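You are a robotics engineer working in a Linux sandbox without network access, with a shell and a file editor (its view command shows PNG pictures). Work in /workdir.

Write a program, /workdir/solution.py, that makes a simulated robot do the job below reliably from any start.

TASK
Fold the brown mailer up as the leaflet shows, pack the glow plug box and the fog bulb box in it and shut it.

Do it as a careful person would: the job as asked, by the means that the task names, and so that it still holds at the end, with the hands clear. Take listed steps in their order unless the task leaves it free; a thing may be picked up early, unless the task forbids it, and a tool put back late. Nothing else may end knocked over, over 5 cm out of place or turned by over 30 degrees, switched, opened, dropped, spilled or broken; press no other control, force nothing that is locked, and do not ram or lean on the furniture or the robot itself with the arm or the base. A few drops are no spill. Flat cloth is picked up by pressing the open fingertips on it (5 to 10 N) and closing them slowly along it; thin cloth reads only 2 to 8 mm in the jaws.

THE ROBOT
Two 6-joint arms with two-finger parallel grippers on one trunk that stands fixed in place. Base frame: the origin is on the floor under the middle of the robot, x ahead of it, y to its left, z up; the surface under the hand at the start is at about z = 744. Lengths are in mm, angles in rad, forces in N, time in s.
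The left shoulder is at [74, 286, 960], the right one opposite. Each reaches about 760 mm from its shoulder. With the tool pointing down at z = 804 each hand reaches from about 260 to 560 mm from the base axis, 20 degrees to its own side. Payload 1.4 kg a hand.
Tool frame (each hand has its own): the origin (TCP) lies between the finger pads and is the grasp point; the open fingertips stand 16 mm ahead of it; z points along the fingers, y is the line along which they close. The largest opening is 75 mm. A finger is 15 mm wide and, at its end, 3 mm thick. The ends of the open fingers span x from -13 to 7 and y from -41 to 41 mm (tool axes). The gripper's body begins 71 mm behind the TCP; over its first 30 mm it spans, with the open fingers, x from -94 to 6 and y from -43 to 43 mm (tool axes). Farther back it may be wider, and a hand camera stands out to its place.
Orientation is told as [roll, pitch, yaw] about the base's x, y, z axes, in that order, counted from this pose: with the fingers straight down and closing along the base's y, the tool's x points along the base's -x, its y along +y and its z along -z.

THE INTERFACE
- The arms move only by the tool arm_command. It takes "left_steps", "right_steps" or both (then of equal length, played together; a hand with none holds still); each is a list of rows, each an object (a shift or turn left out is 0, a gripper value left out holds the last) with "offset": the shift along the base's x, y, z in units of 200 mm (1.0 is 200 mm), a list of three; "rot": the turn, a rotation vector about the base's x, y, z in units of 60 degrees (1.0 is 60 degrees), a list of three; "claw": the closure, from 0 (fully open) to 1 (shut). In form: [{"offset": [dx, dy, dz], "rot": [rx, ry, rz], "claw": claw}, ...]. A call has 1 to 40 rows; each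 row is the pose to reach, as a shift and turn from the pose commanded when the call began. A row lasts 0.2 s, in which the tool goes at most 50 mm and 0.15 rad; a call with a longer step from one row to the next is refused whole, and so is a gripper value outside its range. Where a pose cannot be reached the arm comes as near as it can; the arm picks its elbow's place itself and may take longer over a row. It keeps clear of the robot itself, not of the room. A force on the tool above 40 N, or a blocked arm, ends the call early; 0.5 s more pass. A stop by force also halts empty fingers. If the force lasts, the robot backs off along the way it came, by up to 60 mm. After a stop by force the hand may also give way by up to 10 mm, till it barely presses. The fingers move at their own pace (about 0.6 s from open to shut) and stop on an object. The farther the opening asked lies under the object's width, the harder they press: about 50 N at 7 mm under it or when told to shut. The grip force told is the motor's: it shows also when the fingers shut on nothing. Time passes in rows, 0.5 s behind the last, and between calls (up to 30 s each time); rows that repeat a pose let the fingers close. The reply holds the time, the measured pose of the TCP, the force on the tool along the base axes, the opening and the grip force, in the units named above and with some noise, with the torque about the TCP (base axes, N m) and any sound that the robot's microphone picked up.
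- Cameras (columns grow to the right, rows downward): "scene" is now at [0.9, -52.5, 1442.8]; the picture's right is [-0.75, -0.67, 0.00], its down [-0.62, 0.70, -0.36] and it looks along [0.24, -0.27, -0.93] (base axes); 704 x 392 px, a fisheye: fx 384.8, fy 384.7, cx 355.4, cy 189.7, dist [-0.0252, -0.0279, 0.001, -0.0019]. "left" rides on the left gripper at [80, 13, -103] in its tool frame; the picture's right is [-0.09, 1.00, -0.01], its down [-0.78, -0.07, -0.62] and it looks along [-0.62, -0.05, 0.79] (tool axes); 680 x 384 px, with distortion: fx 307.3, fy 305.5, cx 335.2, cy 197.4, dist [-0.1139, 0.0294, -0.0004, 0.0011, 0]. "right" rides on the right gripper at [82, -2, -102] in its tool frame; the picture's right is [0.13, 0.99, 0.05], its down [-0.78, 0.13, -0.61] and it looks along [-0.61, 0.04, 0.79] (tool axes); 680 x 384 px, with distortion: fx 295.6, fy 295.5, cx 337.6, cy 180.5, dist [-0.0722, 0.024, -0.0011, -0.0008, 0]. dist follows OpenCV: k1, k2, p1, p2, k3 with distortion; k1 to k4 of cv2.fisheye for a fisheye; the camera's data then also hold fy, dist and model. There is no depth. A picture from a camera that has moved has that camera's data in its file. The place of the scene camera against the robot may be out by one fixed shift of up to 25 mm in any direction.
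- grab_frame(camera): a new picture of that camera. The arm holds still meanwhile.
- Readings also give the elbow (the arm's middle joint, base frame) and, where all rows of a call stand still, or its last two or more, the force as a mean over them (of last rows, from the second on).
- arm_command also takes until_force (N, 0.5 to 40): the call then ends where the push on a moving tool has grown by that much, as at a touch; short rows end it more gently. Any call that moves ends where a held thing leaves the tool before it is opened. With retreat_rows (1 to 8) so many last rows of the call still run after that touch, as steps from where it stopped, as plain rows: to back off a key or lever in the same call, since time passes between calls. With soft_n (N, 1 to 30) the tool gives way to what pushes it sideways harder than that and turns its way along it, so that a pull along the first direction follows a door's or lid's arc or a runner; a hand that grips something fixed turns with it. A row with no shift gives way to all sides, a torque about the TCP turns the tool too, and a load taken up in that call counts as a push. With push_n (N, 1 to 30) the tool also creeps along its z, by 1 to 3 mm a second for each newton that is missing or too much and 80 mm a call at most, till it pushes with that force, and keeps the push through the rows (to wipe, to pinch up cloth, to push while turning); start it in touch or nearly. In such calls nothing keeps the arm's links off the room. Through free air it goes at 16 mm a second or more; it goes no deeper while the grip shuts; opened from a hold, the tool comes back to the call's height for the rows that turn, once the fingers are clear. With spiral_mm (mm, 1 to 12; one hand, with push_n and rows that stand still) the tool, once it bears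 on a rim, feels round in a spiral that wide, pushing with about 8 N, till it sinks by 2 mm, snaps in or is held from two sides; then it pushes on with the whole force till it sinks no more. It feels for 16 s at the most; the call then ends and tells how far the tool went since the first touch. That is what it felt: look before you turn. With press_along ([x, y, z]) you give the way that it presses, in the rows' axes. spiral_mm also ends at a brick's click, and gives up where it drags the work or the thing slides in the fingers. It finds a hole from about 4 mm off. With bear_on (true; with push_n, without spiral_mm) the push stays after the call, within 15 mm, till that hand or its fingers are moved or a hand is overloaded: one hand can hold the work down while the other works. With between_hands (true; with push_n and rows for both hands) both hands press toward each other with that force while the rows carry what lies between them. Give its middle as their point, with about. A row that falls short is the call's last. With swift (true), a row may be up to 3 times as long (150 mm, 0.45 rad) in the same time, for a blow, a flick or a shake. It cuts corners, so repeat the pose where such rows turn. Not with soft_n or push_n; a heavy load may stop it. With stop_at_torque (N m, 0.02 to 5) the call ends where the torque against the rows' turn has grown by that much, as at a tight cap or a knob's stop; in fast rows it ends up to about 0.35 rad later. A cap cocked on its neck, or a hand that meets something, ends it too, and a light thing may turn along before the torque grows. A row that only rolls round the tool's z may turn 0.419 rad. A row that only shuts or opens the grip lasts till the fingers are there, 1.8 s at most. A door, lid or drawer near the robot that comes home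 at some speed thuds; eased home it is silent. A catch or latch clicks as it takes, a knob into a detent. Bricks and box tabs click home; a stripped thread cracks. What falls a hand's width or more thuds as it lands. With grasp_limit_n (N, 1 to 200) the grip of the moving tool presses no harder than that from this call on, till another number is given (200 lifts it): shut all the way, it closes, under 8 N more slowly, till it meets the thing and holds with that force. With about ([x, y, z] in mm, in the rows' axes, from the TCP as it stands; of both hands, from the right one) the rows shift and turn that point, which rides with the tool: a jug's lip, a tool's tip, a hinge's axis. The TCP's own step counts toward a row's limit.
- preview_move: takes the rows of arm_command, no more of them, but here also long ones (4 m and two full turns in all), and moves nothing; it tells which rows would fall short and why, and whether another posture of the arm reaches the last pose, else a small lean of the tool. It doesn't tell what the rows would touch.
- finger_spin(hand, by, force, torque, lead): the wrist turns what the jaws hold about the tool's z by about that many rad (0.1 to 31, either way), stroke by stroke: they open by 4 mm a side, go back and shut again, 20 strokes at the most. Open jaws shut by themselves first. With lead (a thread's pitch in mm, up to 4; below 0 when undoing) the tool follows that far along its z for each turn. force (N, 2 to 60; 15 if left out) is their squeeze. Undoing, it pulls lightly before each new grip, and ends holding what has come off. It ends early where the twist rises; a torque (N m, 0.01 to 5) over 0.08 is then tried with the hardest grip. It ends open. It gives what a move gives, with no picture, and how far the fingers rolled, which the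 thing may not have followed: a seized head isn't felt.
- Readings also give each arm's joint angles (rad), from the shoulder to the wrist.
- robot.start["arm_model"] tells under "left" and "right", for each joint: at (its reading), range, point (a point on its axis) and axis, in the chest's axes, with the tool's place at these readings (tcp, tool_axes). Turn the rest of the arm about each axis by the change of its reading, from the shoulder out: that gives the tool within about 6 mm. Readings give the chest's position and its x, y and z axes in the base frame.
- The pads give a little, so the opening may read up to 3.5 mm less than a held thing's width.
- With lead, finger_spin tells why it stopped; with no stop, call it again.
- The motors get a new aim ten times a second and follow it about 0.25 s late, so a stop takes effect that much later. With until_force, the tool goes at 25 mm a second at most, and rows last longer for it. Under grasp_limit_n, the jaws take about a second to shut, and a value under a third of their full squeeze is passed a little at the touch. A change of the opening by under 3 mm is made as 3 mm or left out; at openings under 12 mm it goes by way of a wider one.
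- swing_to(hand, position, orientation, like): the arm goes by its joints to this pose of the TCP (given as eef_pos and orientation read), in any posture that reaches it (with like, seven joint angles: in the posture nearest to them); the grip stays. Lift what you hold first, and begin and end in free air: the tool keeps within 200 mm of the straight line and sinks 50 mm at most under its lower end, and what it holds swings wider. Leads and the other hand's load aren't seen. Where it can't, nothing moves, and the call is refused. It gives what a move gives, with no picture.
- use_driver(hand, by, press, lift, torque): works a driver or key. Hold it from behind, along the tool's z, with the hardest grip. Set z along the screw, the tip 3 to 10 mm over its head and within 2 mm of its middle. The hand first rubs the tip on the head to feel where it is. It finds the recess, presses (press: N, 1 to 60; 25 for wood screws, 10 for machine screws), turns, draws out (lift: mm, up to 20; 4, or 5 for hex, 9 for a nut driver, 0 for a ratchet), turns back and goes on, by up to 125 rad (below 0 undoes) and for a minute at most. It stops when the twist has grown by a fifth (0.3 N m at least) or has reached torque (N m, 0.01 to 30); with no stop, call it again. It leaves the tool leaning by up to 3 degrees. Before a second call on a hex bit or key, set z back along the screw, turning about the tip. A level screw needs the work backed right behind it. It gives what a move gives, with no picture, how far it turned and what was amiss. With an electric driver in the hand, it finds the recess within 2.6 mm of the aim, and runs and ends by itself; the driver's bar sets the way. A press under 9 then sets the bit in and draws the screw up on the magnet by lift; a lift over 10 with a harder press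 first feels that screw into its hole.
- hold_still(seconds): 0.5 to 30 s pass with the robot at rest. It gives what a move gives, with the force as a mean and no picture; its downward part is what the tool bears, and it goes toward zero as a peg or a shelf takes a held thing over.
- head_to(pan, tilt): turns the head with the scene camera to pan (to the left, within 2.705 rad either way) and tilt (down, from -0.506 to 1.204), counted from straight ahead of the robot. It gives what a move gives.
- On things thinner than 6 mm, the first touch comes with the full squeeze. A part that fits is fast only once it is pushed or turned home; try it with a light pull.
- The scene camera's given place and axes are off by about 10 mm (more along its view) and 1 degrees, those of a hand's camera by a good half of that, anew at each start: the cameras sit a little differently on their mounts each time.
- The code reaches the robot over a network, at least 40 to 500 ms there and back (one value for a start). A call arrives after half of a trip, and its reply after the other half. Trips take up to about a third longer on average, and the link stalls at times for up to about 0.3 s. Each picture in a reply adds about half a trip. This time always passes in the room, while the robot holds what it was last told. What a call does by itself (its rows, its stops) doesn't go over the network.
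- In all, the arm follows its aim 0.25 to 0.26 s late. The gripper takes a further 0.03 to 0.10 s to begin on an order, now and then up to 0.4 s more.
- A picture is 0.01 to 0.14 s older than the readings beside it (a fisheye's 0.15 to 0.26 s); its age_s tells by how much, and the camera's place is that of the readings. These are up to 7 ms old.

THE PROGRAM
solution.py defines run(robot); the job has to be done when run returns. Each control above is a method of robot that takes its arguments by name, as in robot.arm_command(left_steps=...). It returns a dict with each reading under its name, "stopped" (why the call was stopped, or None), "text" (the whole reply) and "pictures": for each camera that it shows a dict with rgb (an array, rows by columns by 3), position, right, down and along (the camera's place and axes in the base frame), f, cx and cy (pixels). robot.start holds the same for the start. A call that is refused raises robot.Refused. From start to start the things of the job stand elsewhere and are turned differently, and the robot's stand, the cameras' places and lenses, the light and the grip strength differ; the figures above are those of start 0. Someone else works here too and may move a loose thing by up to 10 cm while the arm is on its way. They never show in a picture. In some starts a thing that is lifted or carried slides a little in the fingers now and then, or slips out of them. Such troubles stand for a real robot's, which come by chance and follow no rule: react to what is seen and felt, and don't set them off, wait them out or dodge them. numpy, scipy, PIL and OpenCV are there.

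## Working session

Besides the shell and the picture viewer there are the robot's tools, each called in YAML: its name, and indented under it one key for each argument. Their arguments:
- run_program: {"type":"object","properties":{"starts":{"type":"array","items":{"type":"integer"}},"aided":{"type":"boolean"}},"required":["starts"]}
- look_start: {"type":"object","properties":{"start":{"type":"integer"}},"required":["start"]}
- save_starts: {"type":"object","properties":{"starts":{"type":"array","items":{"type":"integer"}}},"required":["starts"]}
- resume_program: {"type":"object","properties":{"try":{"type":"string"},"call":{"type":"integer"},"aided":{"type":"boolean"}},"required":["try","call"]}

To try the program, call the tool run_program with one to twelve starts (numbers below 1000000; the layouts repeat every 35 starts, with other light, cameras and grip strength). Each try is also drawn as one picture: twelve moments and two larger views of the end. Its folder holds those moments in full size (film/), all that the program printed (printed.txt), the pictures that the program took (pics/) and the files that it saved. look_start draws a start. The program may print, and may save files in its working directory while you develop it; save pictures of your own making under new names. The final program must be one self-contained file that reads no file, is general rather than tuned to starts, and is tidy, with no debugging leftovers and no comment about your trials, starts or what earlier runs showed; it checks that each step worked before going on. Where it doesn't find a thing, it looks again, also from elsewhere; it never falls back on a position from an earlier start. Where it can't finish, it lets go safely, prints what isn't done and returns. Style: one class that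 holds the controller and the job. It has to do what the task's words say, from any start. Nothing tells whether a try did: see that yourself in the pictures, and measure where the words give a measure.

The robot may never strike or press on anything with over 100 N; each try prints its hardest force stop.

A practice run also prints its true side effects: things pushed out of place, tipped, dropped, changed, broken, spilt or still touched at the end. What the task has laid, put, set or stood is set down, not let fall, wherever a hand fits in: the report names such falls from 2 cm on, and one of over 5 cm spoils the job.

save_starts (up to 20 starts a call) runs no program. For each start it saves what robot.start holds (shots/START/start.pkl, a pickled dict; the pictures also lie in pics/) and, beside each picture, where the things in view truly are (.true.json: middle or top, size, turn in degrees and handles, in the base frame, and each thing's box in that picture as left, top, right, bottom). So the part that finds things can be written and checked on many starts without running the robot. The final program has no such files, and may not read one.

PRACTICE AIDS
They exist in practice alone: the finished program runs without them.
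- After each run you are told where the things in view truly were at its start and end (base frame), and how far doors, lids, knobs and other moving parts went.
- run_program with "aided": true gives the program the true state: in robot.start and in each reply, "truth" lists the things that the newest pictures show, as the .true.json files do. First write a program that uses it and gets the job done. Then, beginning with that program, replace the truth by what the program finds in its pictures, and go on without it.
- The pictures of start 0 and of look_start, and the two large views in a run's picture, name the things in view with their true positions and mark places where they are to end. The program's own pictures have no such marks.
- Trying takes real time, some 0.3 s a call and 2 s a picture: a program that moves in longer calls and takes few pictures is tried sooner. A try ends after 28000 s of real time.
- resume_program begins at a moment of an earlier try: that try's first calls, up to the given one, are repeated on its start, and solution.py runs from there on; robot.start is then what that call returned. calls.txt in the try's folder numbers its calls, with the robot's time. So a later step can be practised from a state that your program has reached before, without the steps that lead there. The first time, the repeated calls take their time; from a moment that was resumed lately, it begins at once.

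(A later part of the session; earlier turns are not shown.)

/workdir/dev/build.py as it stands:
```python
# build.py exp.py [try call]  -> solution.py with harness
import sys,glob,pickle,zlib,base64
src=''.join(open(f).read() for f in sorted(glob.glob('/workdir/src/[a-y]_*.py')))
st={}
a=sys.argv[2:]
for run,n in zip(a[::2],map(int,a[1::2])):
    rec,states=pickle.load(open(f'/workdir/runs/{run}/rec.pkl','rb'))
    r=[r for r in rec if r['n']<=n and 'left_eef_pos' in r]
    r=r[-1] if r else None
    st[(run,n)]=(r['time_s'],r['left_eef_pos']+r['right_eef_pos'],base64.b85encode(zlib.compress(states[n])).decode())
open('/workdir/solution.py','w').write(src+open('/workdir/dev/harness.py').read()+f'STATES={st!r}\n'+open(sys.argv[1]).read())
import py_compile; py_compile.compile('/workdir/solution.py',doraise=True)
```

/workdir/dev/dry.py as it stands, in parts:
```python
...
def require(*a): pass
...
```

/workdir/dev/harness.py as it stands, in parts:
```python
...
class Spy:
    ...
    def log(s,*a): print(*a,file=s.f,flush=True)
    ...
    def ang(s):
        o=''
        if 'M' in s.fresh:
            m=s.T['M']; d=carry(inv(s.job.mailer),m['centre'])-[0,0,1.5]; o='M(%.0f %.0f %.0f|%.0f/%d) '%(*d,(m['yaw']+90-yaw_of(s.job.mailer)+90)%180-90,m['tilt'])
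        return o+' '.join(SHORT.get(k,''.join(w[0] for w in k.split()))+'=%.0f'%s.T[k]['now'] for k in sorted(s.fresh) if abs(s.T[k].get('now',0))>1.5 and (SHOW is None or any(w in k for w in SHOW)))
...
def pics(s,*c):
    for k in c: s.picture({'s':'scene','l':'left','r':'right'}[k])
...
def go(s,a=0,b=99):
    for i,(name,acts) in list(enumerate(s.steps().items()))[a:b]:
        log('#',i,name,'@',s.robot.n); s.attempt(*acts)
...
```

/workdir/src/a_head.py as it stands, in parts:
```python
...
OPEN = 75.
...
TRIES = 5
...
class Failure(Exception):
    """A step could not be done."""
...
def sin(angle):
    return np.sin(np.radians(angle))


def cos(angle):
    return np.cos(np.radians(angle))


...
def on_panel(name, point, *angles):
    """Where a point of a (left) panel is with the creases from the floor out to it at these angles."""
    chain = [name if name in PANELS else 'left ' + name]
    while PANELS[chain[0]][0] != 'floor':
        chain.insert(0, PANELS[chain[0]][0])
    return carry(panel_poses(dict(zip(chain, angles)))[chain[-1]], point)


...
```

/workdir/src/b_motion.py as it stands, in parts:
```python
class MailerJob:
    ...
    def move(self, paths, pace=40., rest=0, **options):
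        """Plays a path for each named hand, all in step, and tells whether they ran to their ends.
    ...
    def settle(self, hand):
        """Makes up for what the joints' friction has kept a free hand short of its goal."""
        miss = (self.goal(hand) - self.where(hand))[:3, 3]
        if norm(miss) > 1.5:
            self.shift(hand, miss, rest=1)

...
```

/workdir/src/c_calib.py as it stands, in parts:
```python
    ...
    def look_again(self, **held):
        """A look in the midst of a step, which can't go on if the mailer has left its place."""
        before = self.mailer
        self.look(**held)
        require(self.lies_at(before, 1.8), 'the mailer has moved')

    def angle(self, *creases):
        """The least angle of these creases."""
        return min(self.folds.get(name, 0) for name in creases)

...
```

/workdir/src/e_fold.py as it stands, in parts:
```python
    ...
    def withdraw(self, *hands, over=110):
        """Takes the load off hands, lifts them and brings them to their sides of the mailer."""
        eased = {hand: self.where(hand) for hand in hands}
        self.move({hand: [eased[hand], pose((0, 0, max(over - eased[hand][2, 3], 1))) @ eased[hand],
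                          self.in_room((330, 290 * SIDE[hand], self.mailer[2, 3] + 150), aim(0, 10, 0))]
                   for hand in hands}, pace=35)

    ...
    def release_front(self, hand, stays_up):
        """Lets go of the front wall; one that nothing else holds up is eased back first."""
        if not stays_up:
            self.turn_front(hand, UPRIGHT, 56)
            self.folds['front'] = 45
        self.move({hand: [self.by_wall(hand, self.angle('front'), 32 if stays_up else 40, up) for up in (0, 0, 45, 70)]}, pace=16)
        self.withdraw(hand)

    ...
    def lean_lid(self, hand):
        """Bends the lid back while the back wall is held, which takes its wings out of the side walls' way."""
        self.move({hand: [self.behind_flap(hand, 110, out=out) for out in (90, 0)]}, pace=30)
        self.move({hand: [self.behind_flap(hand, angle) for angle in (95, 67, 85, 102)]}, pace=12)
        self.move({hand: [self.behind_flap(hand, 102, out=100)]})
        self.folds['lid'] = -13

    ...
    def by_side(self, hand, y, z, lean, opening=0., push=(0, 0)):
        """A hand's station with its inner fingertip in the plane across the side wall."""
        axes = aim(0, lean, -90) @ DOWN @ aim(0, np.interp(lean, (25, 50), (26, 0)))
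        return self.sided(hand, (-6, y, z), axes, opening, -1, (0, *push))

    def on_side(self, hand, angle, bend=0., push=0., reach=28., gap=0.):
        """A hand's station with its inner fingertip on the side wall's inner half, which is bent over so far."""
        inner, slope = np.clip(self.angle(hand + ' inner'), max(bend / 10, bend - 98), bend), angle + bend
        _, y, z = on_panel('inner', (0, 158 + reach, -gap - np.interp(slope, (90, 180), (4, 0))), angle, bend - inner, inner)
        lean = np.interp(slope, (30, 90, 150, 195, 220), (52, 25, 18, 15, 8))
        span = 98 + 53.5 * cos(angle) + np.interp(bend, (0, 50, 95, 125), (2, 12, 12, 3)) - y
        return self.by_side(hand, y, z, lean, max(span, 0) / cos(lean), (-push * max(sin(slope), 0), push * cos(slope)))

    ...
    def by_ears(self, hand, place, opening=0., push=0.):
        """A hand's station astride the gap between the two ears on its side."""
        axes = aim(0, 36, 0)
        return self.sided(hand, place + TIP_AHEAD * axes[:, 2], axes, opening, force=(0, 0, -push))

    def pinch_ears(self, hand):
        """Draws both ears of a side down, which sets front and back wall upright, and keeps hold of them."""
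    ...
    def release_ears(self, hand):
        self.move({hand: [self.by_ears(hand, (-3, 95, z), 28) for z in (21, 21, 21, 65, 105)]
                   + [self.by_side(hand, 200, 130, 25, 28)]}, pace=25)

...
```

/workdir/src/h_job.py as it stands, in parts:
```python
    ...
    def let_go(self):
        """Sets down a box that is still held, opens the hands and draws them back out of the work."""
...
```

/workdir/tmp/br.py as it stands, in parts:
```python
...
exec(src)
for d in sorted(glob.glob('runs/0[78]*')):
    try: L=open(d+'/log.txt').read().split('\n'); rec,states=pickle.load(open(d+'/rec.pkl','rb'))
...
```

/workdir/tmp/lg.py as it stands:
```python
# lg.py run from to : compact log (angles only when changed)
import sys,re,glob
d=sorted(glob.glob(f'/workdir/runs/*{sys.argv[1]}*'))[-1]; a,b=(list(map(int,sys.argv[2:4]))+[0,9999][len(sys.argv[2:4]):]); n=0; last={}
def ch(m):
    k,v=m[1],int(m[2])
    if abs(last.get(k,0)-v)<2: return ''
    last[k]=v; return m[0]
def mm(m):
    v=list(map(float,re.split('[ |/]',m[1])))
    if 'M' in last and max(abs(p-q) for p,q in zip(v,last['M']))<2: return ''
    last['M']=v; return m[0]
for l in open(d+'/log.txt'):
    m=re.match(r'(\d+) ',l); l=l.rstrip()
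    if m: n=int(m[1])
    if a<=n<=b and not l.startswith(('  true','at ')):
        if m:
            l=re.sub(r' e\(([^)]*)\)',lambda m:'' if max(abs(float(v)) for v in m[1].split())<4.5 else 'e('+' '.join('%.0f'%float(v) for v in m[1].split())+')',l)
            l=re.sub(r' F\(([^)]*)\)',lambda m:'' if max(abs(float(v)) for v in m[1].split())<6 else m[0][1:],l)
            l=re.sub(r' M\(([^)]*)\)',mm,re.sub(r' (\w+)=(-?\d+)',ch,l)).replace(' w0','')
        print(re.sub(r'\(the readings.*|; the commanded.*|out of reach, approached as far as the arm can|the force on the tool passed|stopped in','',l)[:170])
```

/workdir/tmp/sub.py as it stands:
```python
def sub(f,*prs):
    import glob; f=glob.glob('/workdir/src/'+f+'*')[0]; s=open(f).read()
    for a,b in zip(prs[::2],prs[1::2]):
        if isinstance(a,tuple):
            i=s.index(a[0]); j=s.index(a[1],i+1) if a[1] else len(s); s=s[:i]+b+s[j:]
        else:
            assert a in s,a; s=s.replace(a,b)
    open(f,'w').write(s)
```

```bash
cd /workdir && cat > tmp/e.py <<'E'

class Dev(MailerJob):
    def main(s):
        h='left'; Z=13
        s.move({h: [s.by_side(h, y, Z, 0, 101 - y) for y in (63, 63, 63, 70, 77, 84)] + [s.by_side(h, 95, Z, 0)]}, pace=8, rest=1)
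        s.release_ears('right')
        for _ in range(2):
            for y, lean in ((95, 0), (110, 7), (112,14),(113,20),(115, 26)):
                s.move({h: [s.by_side(h, y, Z, -lean, push=(0, -12))]}, pace=6); s.pics('s'); log(s.robot.ang())
            s.move({h: [s.by_side(h, y, Z, -lean, opening) for y, lean, opening in ((100, 16, 22), (92, 10, 26), (91, 0, 24), (95, 0, 0))]}, pace=12, rest=2)
E
python3 dev/build.py tmp/e.py 084_start78 209
```

```text
(no output)
```

resume_program:
  try: "084_start78"
  call: 209
  aided: true

```text
start 78: the program ran to its end; ended at 552 s after 24 calls; force stops 0; side effects: pk mailer left side is still touched; pk mailer left inner is still touched; picture: runs/086_start78/film.png
truly, at the start (base frame, mm): brown mailer middle [452.0, -93.0, 745.0], turned -38.0 degrees; glow plug box middle [510.0, 354.0, 756.0], turned -24.0 degrees; brown mailer inside top [454.0, -89.0, 747.0], turned -38.0 degrees; fog bulb box middle [373.0, -400.0, 757.0], turned 175.0 degrees; brown mailer front wall middle [400.0, -157.0, 745.0], turned to 0.0 degrees (shut 90.0, open 0.0); brown mailer left front ear middle [307.0, -82.0, 745.0], turned to -0.0 degrees (shut 90.0, open 0.0); brown mailer right front ear middle [495.0, -231.0, 745.0], turned to -0.0 degrees (shut 90.0, open 0.0); brown mailer left outer wall middle [354.0, -15.0, 745.0], turned to -0.0 degrees (shut 90.0, open 0.0); brown mailer left wall top middle [330.0, 4.0, 745.0], turned to 0.0 degrees (shut 90.0, open 0.0); brown mailer right outer wall middle [550.0, -170.0, 745.0], turned to -0.0 degrees (shut 90.0, open 0.0); brown mailer left inner wall middle [307.0, 22.0, 745.0], turned to 0.0 degrees (shut 90.0, open 0.0); brown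 mailer right wall top middle [573.0, -189.0, 745.0], turned to 0.0 degrees (shut 90.0, open 0.0); brown mailer back wall middle [503.0, -27.0, 745.0], turned to -0.0 degrees (shut 90.0, open 0.0); brown mailer right inner wall middle [596.0, -207.0, 745.0], turned to 0.0 degrees (shut 90.0, open 0.0); brown mailer left back ear middle [409.0, 46.0, 745.0], turned to 0.0 degrees (shut 90.0, open 0.0); brown mailer right back ear middle [596.0, -103.0, 745.0], turned to 0.0 degrees (shut 90.0, open 0.0)
truly, at the end (base frame, mm): brown mailer middle [449.0, 1.0, 748.0], turned -93.0 degrees; glow plug box middle [408.0, 392.0, 756.0], turned -1.0 degrees; brown mailer inside top [453.0, 1.0, 749.0], turned -93.0 degrees; fog bulb box middle [373.0, -400.0, 757.0], turned 175.0 degrees; brown mailer left front ear middle [421.0, 98.0, 774.0], turned to 89.5 degrees (shut 90.0, open 0.0); brown mailer left outer wall middle [454.0, 99.0, 774.0], turned to 89.6 degrees (shut 90.0, open 0.0); brown mailer left inner wall middle [454.0, 93.0, 775.0], turned to 91.5 degrees (shut 90.0, open 0.0); brown mailer left wall top middle [454.0, 96.0, 801.0], turned to 89.1 degrees (shut 90.0, open 0.0); brown mailer left back ear middle [486.0, 94.0, 772.0], turned to 89.5 degrees (shut 90.0, open 0.0); brown mailer right inner wall middle [440.0, -168.0, 796.0], turned to 1.0 degrees (shut 90.0, open 0.0); brown mailer front wall middle [391.0, 4.0, 774.0], turned to 86.4 degrees (shut 90.0, open 0.0); brown mailer left lid wing middle [523.0, 103.0, 856.0], turned to 0.4 degrees (shut 90.0, open 0.0); brown mailer back wall middle [505.0, -2.0, 774.0], turned to 90.9 degrees (shut 90.0, open 0.0); brown mailer right wall top middle [442.0, -144.0, 779.0], turned to 0.9 degrees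 (shut 90.0, open 0.0); brown mailer right lid wing middle [512.0, -109.0, 856.0], turned to 0.0 degrees (shut 90.0, open 0.0); brown mailer lid middle [517.0, -3.0, 854.0], turned to -14.0 degrees (shut 90.0, open 0.0)
truly, parts that move: brown mailer front wall turns from 90 (shut) to 0 (open) degrees: 0 at the start, 0 to 87.1 on the way, 86.4 at the end; brown mailer left front ear turns from 90 (shut) to 0 (open) degrees: -0 at the start, -0 to 91.4 on the way, 89.5 at the end; brown mailer right front ear turns from 90 (shut) to 0 (open) degrees: -0 at the start, -0 to 91.5 on the way, 91.5 at the end; brown mailer left outer wall turns from 90 (shut) to 0 (open) degrees: -0 at the start, -0 to 90.5 on the way, 89.6 at the end; brown mailer left wall top turns from 90 (shut) to 0 (open) degrees: 0 at the start, 0 to 99.3 on the way, 89.1 at the end; brown mailer right outer wall turns from 90 (shut) to 0 (open) degrees: -0 at the start, -0 to 39.4 on the way, 33.8 at the end; brown mailer left inner wall turns from 90 (shut) to 0 (open) degrees: 0 at the start, 0 to 110.6 on the way, 91.5 at the end; brown mailer right wall top turns from 90 (shut) to 0 (open) degrees: 0 at the start, 0 to 1.3 on the way, 0.9 at the end
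```

```bash
cd /workdir && grep -v '^M(' runs/086_start78/log.txt | sed -E 's/ (lbe|lfe|rbe|rfe|row|L)=-?[0-9]+//g' | cut -c1-150
```

```text
from 084_start78 209
210 l(-7 95 16) e(3.7 0.9 2.8) F(1 -0 2) w8 M(5 3 1|1/0) F=87 liw=110 low=90 lwt=70
211 r(-7 -212 127) e(0.9 -0.5 0.4) F(1 1 -0) w28 M(4 -0 1|1/0) B=91 F=83 liw=111 low=90 lwt=70
212 l(-29 103 3) e(22.7 -8.1 13.6) F(-1 -1 14) w8 M(4 -0 2|1/0) B=91 F=83 liw=111 low=90 lwt=70
214 l(-27 113 4) e(21.0 -16.9 12.4) F(-1 1 16) w9 M(5 -0 1|1/0) B=91 F=83 liw=109 low=90 lwt=71
216 l(-25 110 4) e(18.6 -18.6 11.8) F(2 6 22) w11 M(5 -3 1|1/0) B=91 F=83 liw=104 low=90 lwt=77
218 l(-23 107 2) e(18.0 -19.9 11.9) F(-2 6 24) w14 M(8 -10 1|1/0) B=92 F=83 liw=100 low=90 lwt=80 !! heard: click, click
220 l(-21 105 0) e(15.8 -15.5 12.7) F(-3 5 26) w18 M(8 -10 1|1/0) B=91 F=83 liw=99 low=90 lwt=81
222 l(-7 95 16) e(-0.3 2.5 0.1) F(-2 1 0) w9 M(4 5 2|-0/0) B=91 F=86 liw=100 low=90 lwt=81
223 l(-29 103 3) e(17.2 -4.3 10.5) F(-1 1 12) w8 M(2 6 1|-0/0) B=91 F=86 liw=100 low=90 lwt=81
225 l(-27 113 4) e(15.2 -13.4 9.4) F(0 3 14) w9 M(2 6 1|-0/0) B=91 F=86 liw=99 low=90 lwt=82
227 l(-25 110 4) e(16.0 -23.9 9.1) F(-1 5 16) w10 M(6 -9 1|-0/0) B=91 F=86 liw=97 low=90 lwt=84
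229 l(-23 107 2) e(15.9 -31.5 8.9) F(1 6 21) w12 M(8 -21 1|-0/0) B=91 F=86 liw=95 low=90 lwt=86
231 l(-21 105 0) e(14.5 -27.1 9.7) F(-5 4 25) w16 M(8 -21 1|-0/0) B=91 F=86 liw=90 low=90 lwt=90
233 l(-7 95 16) e(0.9 1.2 0.6) F(-2 2 -0) w9 M(8 4 4|-0/0) B=91 F=86 liw=92 low=90 lwt=89
t= 551.5
```

```bash
cd /workdir/tmp && python3 - <<'E'
from sub import sub
sub('e_', "np.interp(lean, (25, 50), (26, 0)))", "26 if opening else np.interp(lean, (25, 50), (26, 0)))",
("    def on_side(self", "    def raise_side"), '''    def on_side(self, hand, angle, bend=0., push=0., reach=28.):
        """A hand's station with its inner fingertip on the side wall's inner half, which is bent over so far."""
        inner, slope = max(bend / 10, bend - 98), angle + bend
        _, y, z = on_panel('inner', (0, 158 + reach, np.interp(slope, (90, 180), (-4, 0))), angle, bend - inner, inner)
        lean = np.interp(slope, (30, 90, 150, 195, 220), (52, 25, 18, 15, 8))
        span = np.interp(bend, (0, 50, 95, 125), (100, 110, 110, 101)) - y
        return self.by_side(hand, y, z, lean, max(span, 0) / cos(lean), (-push * max(sin(slope), 0), push * cos(slope)))

''',
("    def roll_side(self", "    def lock_side"), '''    def astride_side(self, hand, angle, out=0., opening=47., push=0.):
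        """A hand's station with its jaws round the bend of a side wall that hangs half rolled."""
        _, y, z = on_panel('outer', (0, 166 + out, 39), angle)
        return self.by_side(hand, y, z, min(120 - angle, 64), opening, (-push * sin(angle), push * cos(angle)))

    def roll_side(self, hand):
        """Rolls the inner half of a side wall over the ears, and squeezes the two halves together down at the tabs.

        The fingertip starts near the two creases and slides away from them, so that the lower one bends first."""
        start, bent = self.angle(hand + ' outer'), self.angle(hand + ' top') + self.angle(hand + ' inner')
        if bent < 50:
            self.move({hand: [self.on_side(hand, angle, reach=reach) for angle, reach in ((35, 98), (22, 88), (22, 22))]})
            self.move({hand: [self.on_side(hand, angle, 0, 1, 18) for angle in range(30, 91, 10)]}, pace=14)
            self.move({hand: [self.on_side(hand, 90, *stage) for stage in np.linspace((12, 3.5, 19), (130, 2, 35), 9)]}, pace=8)
        else:
            self.move({hand: [self.astride_side(hand, start, out, 62) for out in (70, 30, 0)]}, pace=25)
            self.move({hand: [self.astride_side(hand, angle, push=3) for angle in np.linspace(start, 90, 6)]
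                       + [self.by_side(hand, 63, z, lean, 38, (-2.5, 0)) for z, lean in ((33, 8), (12, 0))]}, pace=8)
        self.clicks *= bent > 150
        self.move({hand: [self.by_side(hand, y, 7, 0, 101 - y) for y in (63, 63, 63, 70, 77, 84, 84)]
                   + [self.by_side(hand, 95, 13, 0)]}, pace=8, rest=1)
        self.folds.update({hand + ' outer': 55, hand + ' top': 48, hand + ' inner': 60})     # unless the tabs take

''',
"self.by_side(hand, y, 7, -lean, push=(0, -12))", "self.by_side(hand, y, 13, -lean, push=(0, -12))",
"self.by_side(hand, y, 7, -lean, opening)", "self.by_side(hand, y, 13, -lean, opening)",
"((78, 8, 34), (78, 12, 34),", "((78, 13, 34), (78, 14, 34),")
E
cd .. && cat > tmp/e.py <<'E'

class Dev(MailerJob):
    def main(s):
        h='left'; s.folds.update({h + ' outer': 55, h + ' top': 48, h + ' inner': 60})
        s.move({h: [s.by_side(h, y, z, 0, o) for y, z, o in ((78, 13, 34), (78, 14, 34), (45, 30, OPEN), (45, 95, OPEN))]}, pace=20)
        s.withdraw(h); s.let_go(); s.go(7,9)
E
python3 dev/build.py tmp/e.py 086_start78 211;python3 dev/dry.py 430 0 "{'front':87,'back':91,'lid':-13,'left front ear':90,'left back ear':90,'right front ear':90,'right back ear':90,'left outer':52,'left top':47,'left inner':58}" "s.roll_side('left')"
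```

```text
X 430.0
 1 roll_side l.finger~left inner 0@26/27
 2 roll_side l.finger~left inner 1@0/10
```

resume_program:
  try: "086_start78"
  call: 211
  aided: true

```text
start 78: the program ran to its end; ended at 750 s after 84 calls; force stops 0; side effects: none; picture: runs/087_start78/film.png
truly, at the start (base frame, mm): brown mailer middle [452.0, -93.0, 745.0], turned -38.0 degrees; glow plug box middle [510.0, 354.0, 756.0], turned -24.0 degrees; brown mailer inside top [454.0, -89.0, 747.0], turned -38.0 degrees; fog bulb box middle [373.0, -400.0, 757.0], turned 175.0 degrees; brown mailer front wall middle [400.0, -157.0, 745.0], turned to 0.0 degrees (shut 90.0, open 0.0); brown mailer left front ear middle [307.0, -82.0, 745.0], turned to -0.0 degrees (shut 90.0, open 0.0); brown mailer right front ear middle [495.0, -231.0, 745.0], turned to -0.0 degrees (shut 90.0, open 0.0); brown mailer left outer wall middle [354.0, -15.0, 745.0], turned to -0.0 degrees (shut 90.0, open 0.0); brown mailer left wall top middle [330.0, 4.0, 745.0], turned to 0.0 degrees (shut 90.0, open 0.0); brown mailer right outer wall middle [550.0, -170.0, 745.0], turned to -0.0 degrees (shut 90.0, open 0.0); brown mailer left inner wall middle [307.0, 22.0, 745.0], turned to 0.0 degrees (shut 90.0, open 0.0); brown mailer right wall top middle [573.0, -189.0, 745.0], turned to 0.0 degrees (shut 90.0, open 0.0); brown mailer back wall middle [503.0, -27.0, 745.0], turned to -0.0 degrees (shut 90.0, open 0.0); brown mailer right inner wall middle [596.0, -207.0, 745.0], turned to 0.0 degrees (shut 90.0, open 0.0); brown mailer left back ear middle [409.0, 46.0, 745.0], turned to 0.0 degrees (shut 90.0, open 0.0); brown mailer right back ear middle [596.0, -103.0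, 745.0], turned to 0.0 degrees (shut 90.0, open 0.0)
truly, at the end (base frame, mm): brown mailer middle [444.0, -4.0, 745.0], turned -89.0 degrees; glow plug box middle [408.0, 392.0, 756.0], turned -1.0 degrees; brown mailer inside top [448.0, -4.0, 747.0], turned -89.0 degrees; fog bulb box middle [373.0, -400.0, 757.0], turned 175.0 degrees; brown mailer right wall top middle [445.0, -99.0, 798.0], turned to 87.0 degrees (shut 90.0, open 0.0); brown mailer right front ear middle [413.0, -99.0, 771.0], turned to 89.5 degrees (shut 90.0, open 0.0); brown mailer left wall top middle [443.0, 91.0, 799.0], turned to 85.2 degrees (shut 90.0, open 0.0); brown mailer left front ear middle [411.0, 91.0, 771.0], turned to 89.5 degrees (shut 90.0, open 0.0); brown mailer right outer wall middle [445.0, -102.0, 772.0], turned to 89.5 degrees (shut 90.0, open 0.0); brown mailer right inner wall middle [445.0, -95.0, 773.0], turned to 92.2 degrees (shut 90.0, open 0.0); brown mailer left outer wall middle [443.0, 95.0, 772.0], turned to 89.5 degrees (shut 90.0, open 0.0); brown mailer right lid wing middle [513.0, -109.0, 853.0], turned to 0.0 degrees (shut 90.0, open 0.0); brown mailer left lid wing middle [511.0, 103.0, 853.0], turned to -0.7 degrees (shut 90.0, open 0.0); brown mailer left inner wall middle [443.0, 88.0, 773.0], turned to 94.0 degrees (shut 90.0, open 0.0); brown mailer right back ear middle [476.0, -99.0, 770.0], turned to 89.5 degrees (shut 90.0, open 0.0); brown mailer front wall middle [387.0, -4.0, 771.0], turned to 89.5 degrees (shut 90.0, open 0.0)
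truly, parts that move: brown mailer front wall turns from 90 (shut) to 0 (open) degrees: 0 at the start, 0 to 89.5 on the way, 89.5 at the end; brown mailer left front ear turns from 90 (shut) to 0 (open) degrees: -0 at the start, -0 to 91 on the way, 89.5 at the end; brown mailer right front ear turns from 90 (shut) to 0 (open) degrees: -0 at the start, -0 to 91.5 on the way, 89.5 at the end; brown mailer left outer wall turns from 90 (shut) to 0 (open) degrees: -0 at the start, -0 to 90.5 on the way, 89.5 at the end; brown mailer left wall top turns from 90 (shut) to 0 (open) degrees: 0 at the start, 0 to 99.3 on the way, 85.2 at the end; brown mailer right outer wall turns from 90 (shut) to 0 (open) degrees: -0 at the start, -0 to 90.5 on the way, 89.5 at the end; brown mailer left inner wall turns from 90 (shut) to 0 (open) degrees: 0 at the start, 0 to 110.6 on the way, 94 at the end; brown mailer right wall top turns from 90 (shut) to 0 (open) degrees: 0 at the start, 0 to 99.2 on the way, 87 at the end
```

```bash
cd /workdir && python3 tmp/lg.py 087_start78 230 275
```

```text
230 r(7 -95 19) w2 M(7 2 2|1/0) B=78 F=86 lbe=89 lfe=85 liw=55 low=51 lwt=44 rbe=90 rfe=90 row=33
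231 r(-32 -109 -17)e(31 15 21)F(-3 -1 24) w3 M(5 4 1|1/0) F=89
232 r(-9 -100 -3)e(12 7 10)F(-6 -2 16) w2
233 look (430 -2|0) u0.00
234 r(-7 -212 127) w28 M(7 0 1|-0/0) F=86 row=31
235 r(-100 -288 150) w28 L=-8
236 r(125 -63 161)
237 r(125 -63 161) L=-6
238 r(125 -153 162) M(5 0 1|-0/0)
239 look (429 -4|-0) u0.00 lid:-11
240 r(5 -95 56) w28 M(5 2 1|0/0)
241 r(5 -95 21) w28
242 r(5 -95 21) w2 rbe=92
243 r(-33 -109 -17)e(30 14 19)F(-6 -2 25) w3 F=88 rbe=90
244 r(-9 -100 -3)e(11 5 9)F(-6 -2 16) w2
245 look (429 -5|-0) u0.00
246 r(-7 -212 127) w28 M(7 2 1|0/0) F=86
247 r(-98 -286 150) w28
248 r(125 -63 161)
249 r(125 -63 161) M(5 2 1|0/0)
250 r(125 -153 161)
251 look (428 -5|-0) u0.00
252 r(5 -95 56) w28
253 r(5 -95 21) w28
254 r(7 -97 20) w28
255 r(7 -97 20) w3
256 r(-33 -109 -17)e(32 14 20)F(-5 -2 24) w3 B=91 F=88
257 r(-9 -100 -3)e(12 6 10)F(-4 -2 10) w2
258 look (427 -7|-1) u0.00 ERR(-2 -3|-1) back:92
259 l(-61 55 108) w32 M(6 5 1|1/0)
260 l(-101 296 150) w32
261 l(2 63 173)
262 l(26 63 177) M(14 4 1|-2/0) L=-15
263 l(26 163 177)
264 look (435 -6|-4) u0.00 lid:-16 flap:7
265 l(-7 128 51) w62 M(4 4 1|1/0)
266 l(-6 71 17)e(0 9 2) w38 lfe=90 liw=77 low=89 lwt=68
267 l(-7 95 16) w8 liw=108 lwt=73 rbe=92
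268 r(-7 -212 127) w28 M(1 2 2|1/1) F=86
269 l(-21 105 1)e(17 -33 7)F(-1 4 20) w15 M(10 -26 1|1/0) F=83 liw=99 lwt=82 !! heard: click, click
270 l(-7 95 16) w9 M(4 6 2|-0/0) F=86
271 l(-21 105 1)e(13 -20 10)F(-4 4 24) w18 M(8 -14 1|-0/0) liw=93 lwt=88
272 l(-7 95 16) w9 M(8 4 3|-1/0) lwt=86
273 l(-7 83 98) w75 M(8 4 1|-1/0)
274 l(-124 289 150) w75 rbe=90
275 look (439 -5|-5) u0.00 ERR flap:9 front:82 lbe:90 lo:90 lt:84 li:96
# 8 roll the right wall @ 275
```

```bash
cd /workdir && sed -i "s#runs/0\[78\]\*#runs/'+sys.argv[1]+'*#" tmp/br.py && python3 tmp/br.py '08[3-9]'; grep -h -A2 -B1 -E '^[0-9]+ r\(-?[0-9]+ -9[0-9] [0-9]+\).* w[0-6] ' runs/071_start*/log.txt | grep -A3 ' w28' | sed -E 's/ (lbe|lfe|rbe|rfe|row|low|L)=-?[0-9]+//g' | cut -c1-100 | head -50
```

```text
083_start78 238 tip( 6.2 -96.0 21.4) w2.6 B79 F86 tip( 2.7 -95.0  6.5) w2.2 B79 F88 | later B92 F88 grip 13
083_start78 279 tip( 4.6 -94.5 21.7) w2.6 B73 F82 tip( 1.8 -94.2  6.3) w2.4 B87 F84 | later B87 F84 grip 13
083_start78 319 tip( 5.1 -95.3 21.9) w2.4 B72 F84 tip( 1.0 -95.4  6.4) w2.0 B78 F86 | later B78 F86 grip 12
083_start78 366 tip( 2.7 -96.5 21.4) w2.4 B78 F82 tip( 0.3 -96.4  6.1) w2.4 B90 F84 | later B90 F84 grip 12
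084_start78 197 tip( 4.0 -95.0 20.1) w2.6 B80 F86 tip( 0.6 -94.5  5.9) w2.4 B92 F87 | later B92 F87 grip 13
087_start78 230 tip( 1.3 -94.6 19.6) w2.4 B78 F86 tip(-0.9 -96.5  6.1) w2.0 B78 F89 | later B79 F86 grip 12
087_start78 242 tip( 3.4 -93.8 21.7) w2.4 B78 F86 tip(-1.7 -95.9  6.0) w2.0 B79 F88 | later B78 F86 grip 13
087_start78 255 tip( 3.8 -95.8 20.5) w2.6 B78 F87 tip( 1.5 -95.3  6.6) w2.2 B91 F88 | later B91 F88 grip 13
```

```bash
cd /workdir && for d in runs/071_start* runs/072_start* runs/073_start*; do echo $d; grep -E '^[0-9]+ r\(-?[0-9]+ -9[0-9] [0-9]+\)' -A3 $d/log.txt | grep -E -A4 ' w(28|2[4-9]) ' | sed -E 's/ (lbe|lfe|rbe|rfe|row|low|L|T|lwt|liw|rwt|riw)=-?[0-9]+//g; s/ F\([^)]*\)//' | grep -v ' w28' | head -4 | cut -c1-90; done 2>/dev/null | head -60; grep -n -A12 'def by_ears' runs/071_start*/solution.py 2>/dev/null | head -16 | cut -d- -f3- ; ls runs | grep -E '^07[123]' | tr '\n' ' '
```

```text
runs/071_start20
149 r(-86 -92 36) e(0.0 -0.7 -1.5) w25 M(1 -2 6|0/0)
150 r(-86 -92 36) e(0.0 -0.7 -1.5) w25 M(1 -2 6|0/0)
151 r(-81 -96 21) e(1.9 1.7 0.7) w2 M(1 -2 6|0/0)
152 r(-56 -96 31) e(-3.8 1.9 0.3) w2 M(2 -2 7|1/1) F=50
runs/071_start34
114 r(-86 -92 36) e(-1.3 -3.1 -2.3) w25 M(9 -3 -2|1/0)
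115 r(-86 -92 36) e(-1.3 -3.1 -2.3) w25 M(9 -3 -2|1/0)
116 r(-81 -96 21) e(0.8 0.9 0.1) w2 M(9 -3 -2|1/0)
117 r(-56 -96 31) e(-5.0 1.4 3.3) w2 M(9 -3 -2|1/0) F=49
runs/071_start5
runs/072_start5
runs/073_start34
runs/071_start20/solution.py:958:    def by_ears(self, hand, place, opening=0., push=0.):
        """A hand's station astride the gap between the two ears on its side."""
        axes = aim(0, 36, 0)
        return self.sided(hand, place + TIP_AHEAD * axes[:, 2], axes, opening, force=(0, 0, -push))

    def pinch_ears(self, hand):
        """Draws both ears of a side down, which sets front and back wall upright, and keeps hold of them."""
        self.move({hand: [self.by_side(hand, 200, 130, 25)] + [self.by_ears(hand, (1, 97, z), 40) for z in (105, 65)]})
        self.move({hand: [self.by_ears(hand, (1, 99, 21), 40)] * 2 + [self.by_ears(hand, (1, 95, 21))]},
                  pace=14, rest=5, grasp_limit_n=12)
        self.move({hand: [self.by_ears(hand, (-1, 95, 13), push=18)]}, pace=6, rest=2)
        self.move({hand: [self.by_ears(hand, (-1, 95, 13), push=6)]}, rest=2, grasp_limit_n=200)
    # -------------------------------------------------------------------------------------- boxes

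runs/071_start34/solution.py:958:    def by_ears(self, hand, place, opening=0., push=0.):
        """A hand's station astride the gap between the two ears on its side."""
071_start20 071_start34 071_start5 072_start5 073_start34 
```

```bash
cd /workdir && for d in runs/071_start* runs/072_start* runs/073_start*; do echo $d; grep -E '^[0-9]+ r\(-?[0-9]{1,2} -9[0-9] 5[0-9]\)' -A9 $d/log.txt | sed -E 's/ (lbe|lfe|rbe|rfe|row|low|L|T|lwt|liw|rwt|riw)=-?[0-9]+//g; s/ F\([^)]*\)//' | grep -v look | sed -n '2,3p;5,6p' | cut -c1-90; done 2>/dev/null | head -40
```

```text
runs/071_start20
252 r(9 -95 12) e(0.2 1.1 0.7) w13 M(2 -1 6|1/0) B=80 F=87
253 r(-36 -110 -22) e(37.6 12.6 23.9) w3 M(2 -1 6|1/0) B=80 F=87
255 l(-59 61 97) e(-0.5 1.1 -2.3) w36 M(3 -1 6|1/0) B=80 F=86
256 l(-100 292 150) e(0.3 0.0 -0.6) w36 M(3 -1 6|1/0) B=80 F=81
runs/071_start34
213 r(9 -95 12) e(-1.1 0.0 1.8) w13 M(9 2 -2|-0/0) B=79 F=86
214 r(-36 -110 -23) e(37.9 14.3 23.7) w3 M(9 2 -2|-0/0) B=85 F=88
216 l(-59 61 97) e(-0.0 2.1 -1.9) w36 M(9 2 -2|-0/0) B=85 F=88
217 l(-102 290 150) e(-0.4 -0.3 -1.4) w36 M(9 2 -2|-0/0) B=85 F=88
runs/071_start5
runs/072_start5
runs/073_start34
213 r(5 -95 19) e(-2.1 0.1 1.6) w40 M(9 2 -2|-0/0) B=80 F=86
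214 r(7 -95 17) e(-3.4 -0.9 0.2) w40 M(9 2 -2|-0/0) B=80 F=86
216 r(-34 -108 -18) e(32.4 12.8 21.8) w3 M(9 2 -2|-0/0) B=91 F=88
217 r(-10 -100 -4) e(12.0 4.2 10.3) w2 M(9 2 -2|-0/0) B=91 F=88
```

```bash
cd /workdir/tmp && python3 - <<'E'
from sub import sub
sub('e_', ("    def pinch_ears(self", "        self.settle(hand)"), '''    def pinch_ears(self, hand, x):
        """Draws both ears of a side down, which sets front and back wall upright, and keeps hold of them."""
        self.move({hand: [self.by_side(hand, 200, 130, 25)] + [self.by_ears(hand, (-3, 95, z), 28) for z in (105, 65)]})
        self.move({hand: [self.by_ears(hand, (x, 95, 30), 28)]}, pace=14, rest=1)
''',
"for tries_left in reversed(range(TRIES)):\n            self.nudge_back", "for x in (-1, 1, 2, 3):\n            self.nudge_back",
"self.pinch_ears('right')", "self.pinch_ears('right', x)",
("            require(tries_left, 'the back", "        self.roll_side('left')"), '''            self.release_ears('right')
            self.withdraw('right')
        else:
            raise Failure('the back wall does not come upright')
        self.release_front('left', True)
        self.lean_lid('left')
        self.look_again()
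        require(self.angle('front') > 68, 'the front wall has slipped back')
''')
E
cd .. && python3 dev/build.py tmp/efull.py && cat tmp/efull.py
```

```text
class Dev(MailerJob):
    def main(s): s.go()
```

run_program:
  starts: [40,42,44,45,47,48,50,51,52,53]
  aided: true

```text
start 40: the program ran to its end; ended at 1463 s after 766 calls; force stops 0; side effects: none; picture: runs/088_start40/film.png
truly, at the start (base frame, mm): brown mailer middle [391.0, -142.0, 748.0], turned 179.0 degrees; glow plug box middle [214.0, -415.0, 759.0], turned -144.0 degrees; brown mailer inside top [391.0, -146.0, 749.0], turned 179.0 degrees; fog bulb box middle [615.0, 74.0, 760.0], turned -71.0 degrees; brown mailer right lid wing middle [282.0, -306.0, 748.0], turned to 0.0 degrees (shut 90.0, open 0.0); brown mailer lid middle [388.0, -307.0, 748.0], turned to -0.0 degrees (shut 90.0, open 0.0); brown mailer right back ear middle [270.0, -222.0, 748.0], turned to 0.0 degrees (shut 90.0, open 0.0); brown mailer tuck flap middle [387.0, -385.0, 748.0], turned to -0.0 degrees (shut 90.0, open 0.0); brown mailer back wall middle [390.0, -225.0, 748.0], turned to -0.0 degrees (shut 90.0, open 0.0); brown mailer right outer wall middle [266.0, -140.0, 748.0], turned to -0.0 degrees (shut 90.0, open 0.0); brown mailer right wall top middle [236.0, -140.0, 748.0], turned to -0.0 degrees (shut 90.0, open 0.0); brown mailer left lid wing middle [495.0, -310.0, 748.0], turned to 0.0 degrees (shut 90.0, open 0.0); brown mailer right inner wall middle [207.0, -139.0, 748.0], turned to -0.0 degrees (shut 90.0, open 0.0); brown mailer left back ear middle [509.0, -226.0, 748.0], turned to 0.0 degrees (shut 90.0, open 0.0); brown mailer right front ear middle [273.0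, -59.0, 748.0], turned to -0.0 degrees (shut 90.0, open 0.0); brown mailer front wall middle [393.0, -60.0, 748.0], turned to 0.0 degrees (shut 90.0, open 0.0)
truly, at the end (base frame, mm): brown mailer middle [408.0, 51.0, 748.0], turned 179.0 degrees; glow plug box middle [214.0, -415.0, 759.0], turned -144.0 degrees; brown mailer inside top [408.0, 47.0, 749.0], turned 179.0 degrees; fog bulb box middle [420.0, 392.0, 760.0], turned 0.0 degrees; brown mailer tuck flap middle [403.0, -191.0, 748.0], turned to 0.0 degrees (shut 90.0, open 0.0); brown mailer right front ear middle [290.0, 135.0, 748.0], turned to 0.0 degrees (shut 90.0, open 0.0); brown mailer right lid wing middle [298.0, -113.0, 748.0], turned to 0.1 degrees (shut 90.0, open 0.0); brown mailer front wall middle [410.0, 133.0, 748.0], turned to -0.0 degrees (shut 90.0, open 0.0); brown mailer lid middle [404.0, -114.0, 748.0], turned to 0.0 degrees (shut 90.0, open 0.0); brown mailer right inner wall middle [224.0, 55.0, 748.0], turned to -0.0 degrees (shut 90.0, open 0.0); brown mailer right wall top middle [253.0, 54.0, 748.0], turned to -0.0 degrees (shut 90.0, open 0.0); brown mailer right outer wall middle [283.0, 53.0, 748.0], turned to 0.0 degrees (shut 90.0, open 0.0); brown mailer right back ear middle [286.0, -28.0, 748.0], turned to 0.1 degrees (shut 90.0, open 0.0)
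truly, parts that move: brown mailer right lid wing turns from 90 (shut) to 0 (open) degrees: 0 at the start, 0 to 0.1 on the way, 0.1 at the end; brown mailer lid turns from 90 (shut) to 0 (open) degrees: -0 at the start, -0 to -0 on the way, 0 at the end; brown mailer right back ear turns from 90 (shut) to 0 (open) degrees: 0 at the start, 0 to 0.1 on the way, 0.1 at the end; brown mailer tuck flap turns from 90 (shut) to 0 (open) degrees: -0 at the start, -0 to -0 on the way, 0 at the end; brown mailer back wall turns from 90 (shut) to 0 (open) degrees: -0 at the start, -0 to -0 on the way, -0 at the end; brown mailer right outer wall turns from 90 (shut) to 0 (open) degrees: -0 at the start, -0 to -0 on the way, 0 at the end; brown mailer right wall top turns from 90 (shut) to 0 (open) degrees: -0 at the start, -0 to -0 on the way, -0 at the end; brown mailer left lid wing turns from 90 (shut) to 0 (open) degrees: 0 at the start, 0 to 0.1 on the way, 0.1 at the end
Setback: there is no room to fold the mailer.
Setback: there is no room to fold the mailer.
Setback: there is no room to fold the mailer.
Setback: there is no room to fold the mailer.
Setback: there is no room to fold the mailer.

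start 42: the program ran to its end; ended at 688 s after 273 calls; force stops 1, the hardest at 40 N; side effects: none; picture: runs/088_start42/film.png
truly, at the start (base frame, mm): brown mailer middle [391.0, -89.0, 747.0], turned -77.0 degrees; glow plug box middle [381.0, 216.0, 758.0], turned 24.0 degrees; brown mailer inside top [395.0, -88.0, 748.0], turned -77.0 degrees; fog bulb box middle [411.0, -465.0, 759.0], turned 66.0 degrees; brown mailer left front ear middle [284.0, 9.0, 747.0], turned to -0.0 degrees (shut 90.0, open 0.0); brown mailer left outer wall middle [362.0, 33.0, 747.0], turned to -0.0 degrees (shut 90.0, open 0.0); brown mailer left wall top middle [355.0, 62.0, 747.0], turned to 0.0 degrees (shut 90.0, open 0.0); brown mailer left inner wall middle [348.0, 90.0, 747.0], turned to 0.0 degrees (shut 90.0, open 0.0); brown mailer front wall middle [311.0, -108.0, 747.0], turned to 0.0 degrees (shut 90.0, open 0.0); brown mailer left back ear middle [443.0, 46.0, 747.0], turned to 0.0 degrees (shut 90.0, open 0.0); brown mailer right front ear middle [339.0, -224.0, 747.0], turned to -0.0 degrees (shut 90.0, open 0.0); brown mailer right outer wall middle [420.0, -211.0, 747.0], turned to -0.0 degrees (shut 90.0, open 0.0); brown mailer back wall middle [472.0, -70.0, 747.0], turned to -0.0 degrees (shut 90.0, open 0.0); brown mailer right wall top middle [427.0, -240.0, 747.0], turned to 0.0 degrees (shut 90.0, open 0.0); brown mailer right inner wall middle [434.0, -268.0, 747.0], turned to 0.0 degrees (shut 90.0, open 0.0); brown mailer left lid wing middle [528.0, 53.0, 747.0], turned to 0.0 degrees (shut 90.0, open 0.0)
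truly, at the end (base frame, mm): brown mailer middle [432.0, 14.0, 747.0], turned -90.0 degrees; glow plug box middle [398.0, 392.0, 758.0], turned 1.0 degrees; brown mailer inside top [436.0, 14.0, 748.0], turned -90.0 degrees; fog bulb box middle [411.0, -465.0, 759.0], turned 66.0 degrees; brown mailer left wall top middle [433.0, 109.0, 800.0], turned to 89.2 degrees (shut 90.0, open 0.0); brown mailer left outer wall middle [433.0, 112.0, 773.0], turned to 89.5 degrees (shut 90.0, open 0.0); brown mailer left lid wing middle [499.0, 120.0, 855.0], turned to 0.5 degrees (shut 90.0, open 0.0); brown mailer left inner wall middle [433.0, 105.0, 774.0], turned to 90.0 degrees (shut 90.0, open 0.0); brown mailer right wall top middle [432.0, -82.0, 800.0], turned to 91.1 degrees (shut 90.0, open 0.0); brown mailer left back ear middle [464.0, 109.0, 772.0], turned to 89.5 degrees (shut 90.0, open 0.0); brown mailer right outer wall middle [432.0, -85.0, 773.0], turned to 89.5 degrees (shut 90.0, open 0.0); brown mailer right lid wing middle [498.0, -93.0, 855.0], turned to 0.0 degrees (shut 90.0, open 0.0); brown mailer right inner wall middle [432.0, -78.0, 774.0], turned to 88.1 degrees (shut 90.0, open 0.0)
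truly, parts that move: brown mailer left front ear turns from 90 (shut) to 0 (open) degrees: -0 at the start, -0 to 172 on the way, 89.5 at the end; brown mailer left outer wall turns from 90 (shut) to 0 (open) degrees: -0 at the start, -0 to 90.5 on the way, 89.5 at the end; brown mailer left wall top turns from 90 (shut) to 0 (open) degrees: 0 at the start, 0 to 98.5 on the way, 89.2 at the end; brown mailer left inner wall turns from 90 (shut) to 0 (open) degrees: 0 at the start, 0 to 109.7 on the way, 90 at the end; brown mailer front wall turns from 90 (shut) to 0 (open) degrees: 0 at the start, 0 to 89.5 on the way, 89.5 at the end; brown mailer left back ear turns from 90 (shut) to 0 (open) degrees: 0 at the start, -3 to 172 on the way, 89.5 at the end; brown mailer right front ear turns from 90 (shut) to 0 (open) degrees: -0 at the start, -0 to 172 on the way, 89.5 at the end; brown mailer right outer wall turns from 90 (shut) to 0 (open) degrees: -0 at the start, -0.1 to 90.5 on the way, 89.5 at the end
Setback: the right hand has missed the fog bulb box.
Setback: the right hand has missed the fog bulb box.
Setback: the right hand has missed the fog bulb box.
Setback: the right hand has missed the fog bulb box.
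Setback: the right hand has missed the fog bulb box.

start 44: the program ran to its end; ended at 1088 s after 386 calls; force stops 0; side effects: none; picture: runs/088_start44/film.png
truly, at the start (base frame, mm): brown mailer middle [363.0, 35.0, 742.0], turned -84.0 degrees; glow plug box middle [418.0, -255.0, 753.0], turned -132.0 degrees; brown mailer inside top [367.0, 36.0, 743.0], turned -84.0 degrees; fog bulb box middle [499.0, 424.0, 755.0], turned 6.0 degrees; brown mailer left wall top middle [347.0, 189.0, 742.0], turned to 0.0 degrees (shut 90.0, open 0.0); brown mailer left outer wall middle [350.0, 160.0, 742.0], turned to -0.0 degrees (shut 90.0, open 0.0); brown mailer right front ear middle [294.0, -92.0, 742.0], turned to -0.0 degrees (shut 90.0, open 0.0); brown mailer left inner wall middle [344.0, 219.0, 742.0], turned to 0.0 degrees (shut 90.0, open 0.0); brown mailer right outer wall middle [376.0, -89.0, 742.0], turned to -0.0 degrees (shut 90.0, open 0.0); brown mailer right wall top middle [379.0, -119.0, 742.0], turned to 0.0 degrees (shut 90.0, open 0.0); brown mailer left back ear middle [432.0, 163.0, 742.0], turned to 0.0 degrees (shut 90.0, open 0.0); brown mailer left front ear middle [269.0, 146.0, 742.0], turned to -0.0 degrees (shut 90.0, open 0.0); brown mailer right inner wall middle [382.0, -148.0, 742.0], turned to 0.0 degrees (shut 90.0, open 0.0); brown mailer front wall middle [281.0, 27.0, 742.0], turned to 0.0 degrees (shut 90.0, open 0.0); brown mailer right back ear middle [457.0, -75.0, 742.0], turned to 0.0 degrees (shut 90.0, open 0.0); brown mailer back wall middle [446.0, 44.0, 742.0], turned to -0.0 degrees (shut 90.0, open 0.0)
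truly, at the end (base frame, mm): brown mailer middle [432.0, -4.0, 742.0], turned -93.0 degrees; glow plug box middle [361.0, -384.0, 753.0], turned -179.0 degrees; brown mailer inside top [436.0, -4.0, 743.0], turned -93.0 degrees; fog bulb box middle [499.0, 424.0, 755.0], turned 6.0 degrees; brown mailer right inner wall middle [423.0, -174.0, 789.0], turned to 0.3 degrees (shut 90.0, open 0.0); brown mailer right wall top middle [424.0, -149.0, 773.0], turned to 0.2 degrees (shut 90.0, open 0.0); brown mailer right front ear middle [374.0, -96.0, 777.0], turned to 90.5 degrees (shut 90.0, open 0.0); brown mailer right outer wall middle [426.0, -124.0, 756.0], turned to 33.1 degrees (shut 90.0, open 0.0); brown mailer left wall top middle [440.0, 127.0, 787.0], turned to 33.9 degrees (shut 90.0, open 0.0); brown mailer left front ear middle [385.0, 96.0, 777.0], turned to 84.1 degrees (shut 90.0, open 0.0); brown mailer left inner wall middle [438.0, 104.0, 803.0], turned to 66.7 degrees (shut 90.0, open 0.0); brown mailer right lid wing middle [518.0, -115.0, 845.0], turned to 0.0 degrees (shut 90.0, open 0.0); brown mailer left outer wall middle [439.0, 111.0, 763.0], turned to 52.2 degrees (shut 90.0, open 0.0); brown mailer right back ear middle [465.0, -101.0, 772.0], turned to 90.5 degrees (shut 90.0, open 0.0)
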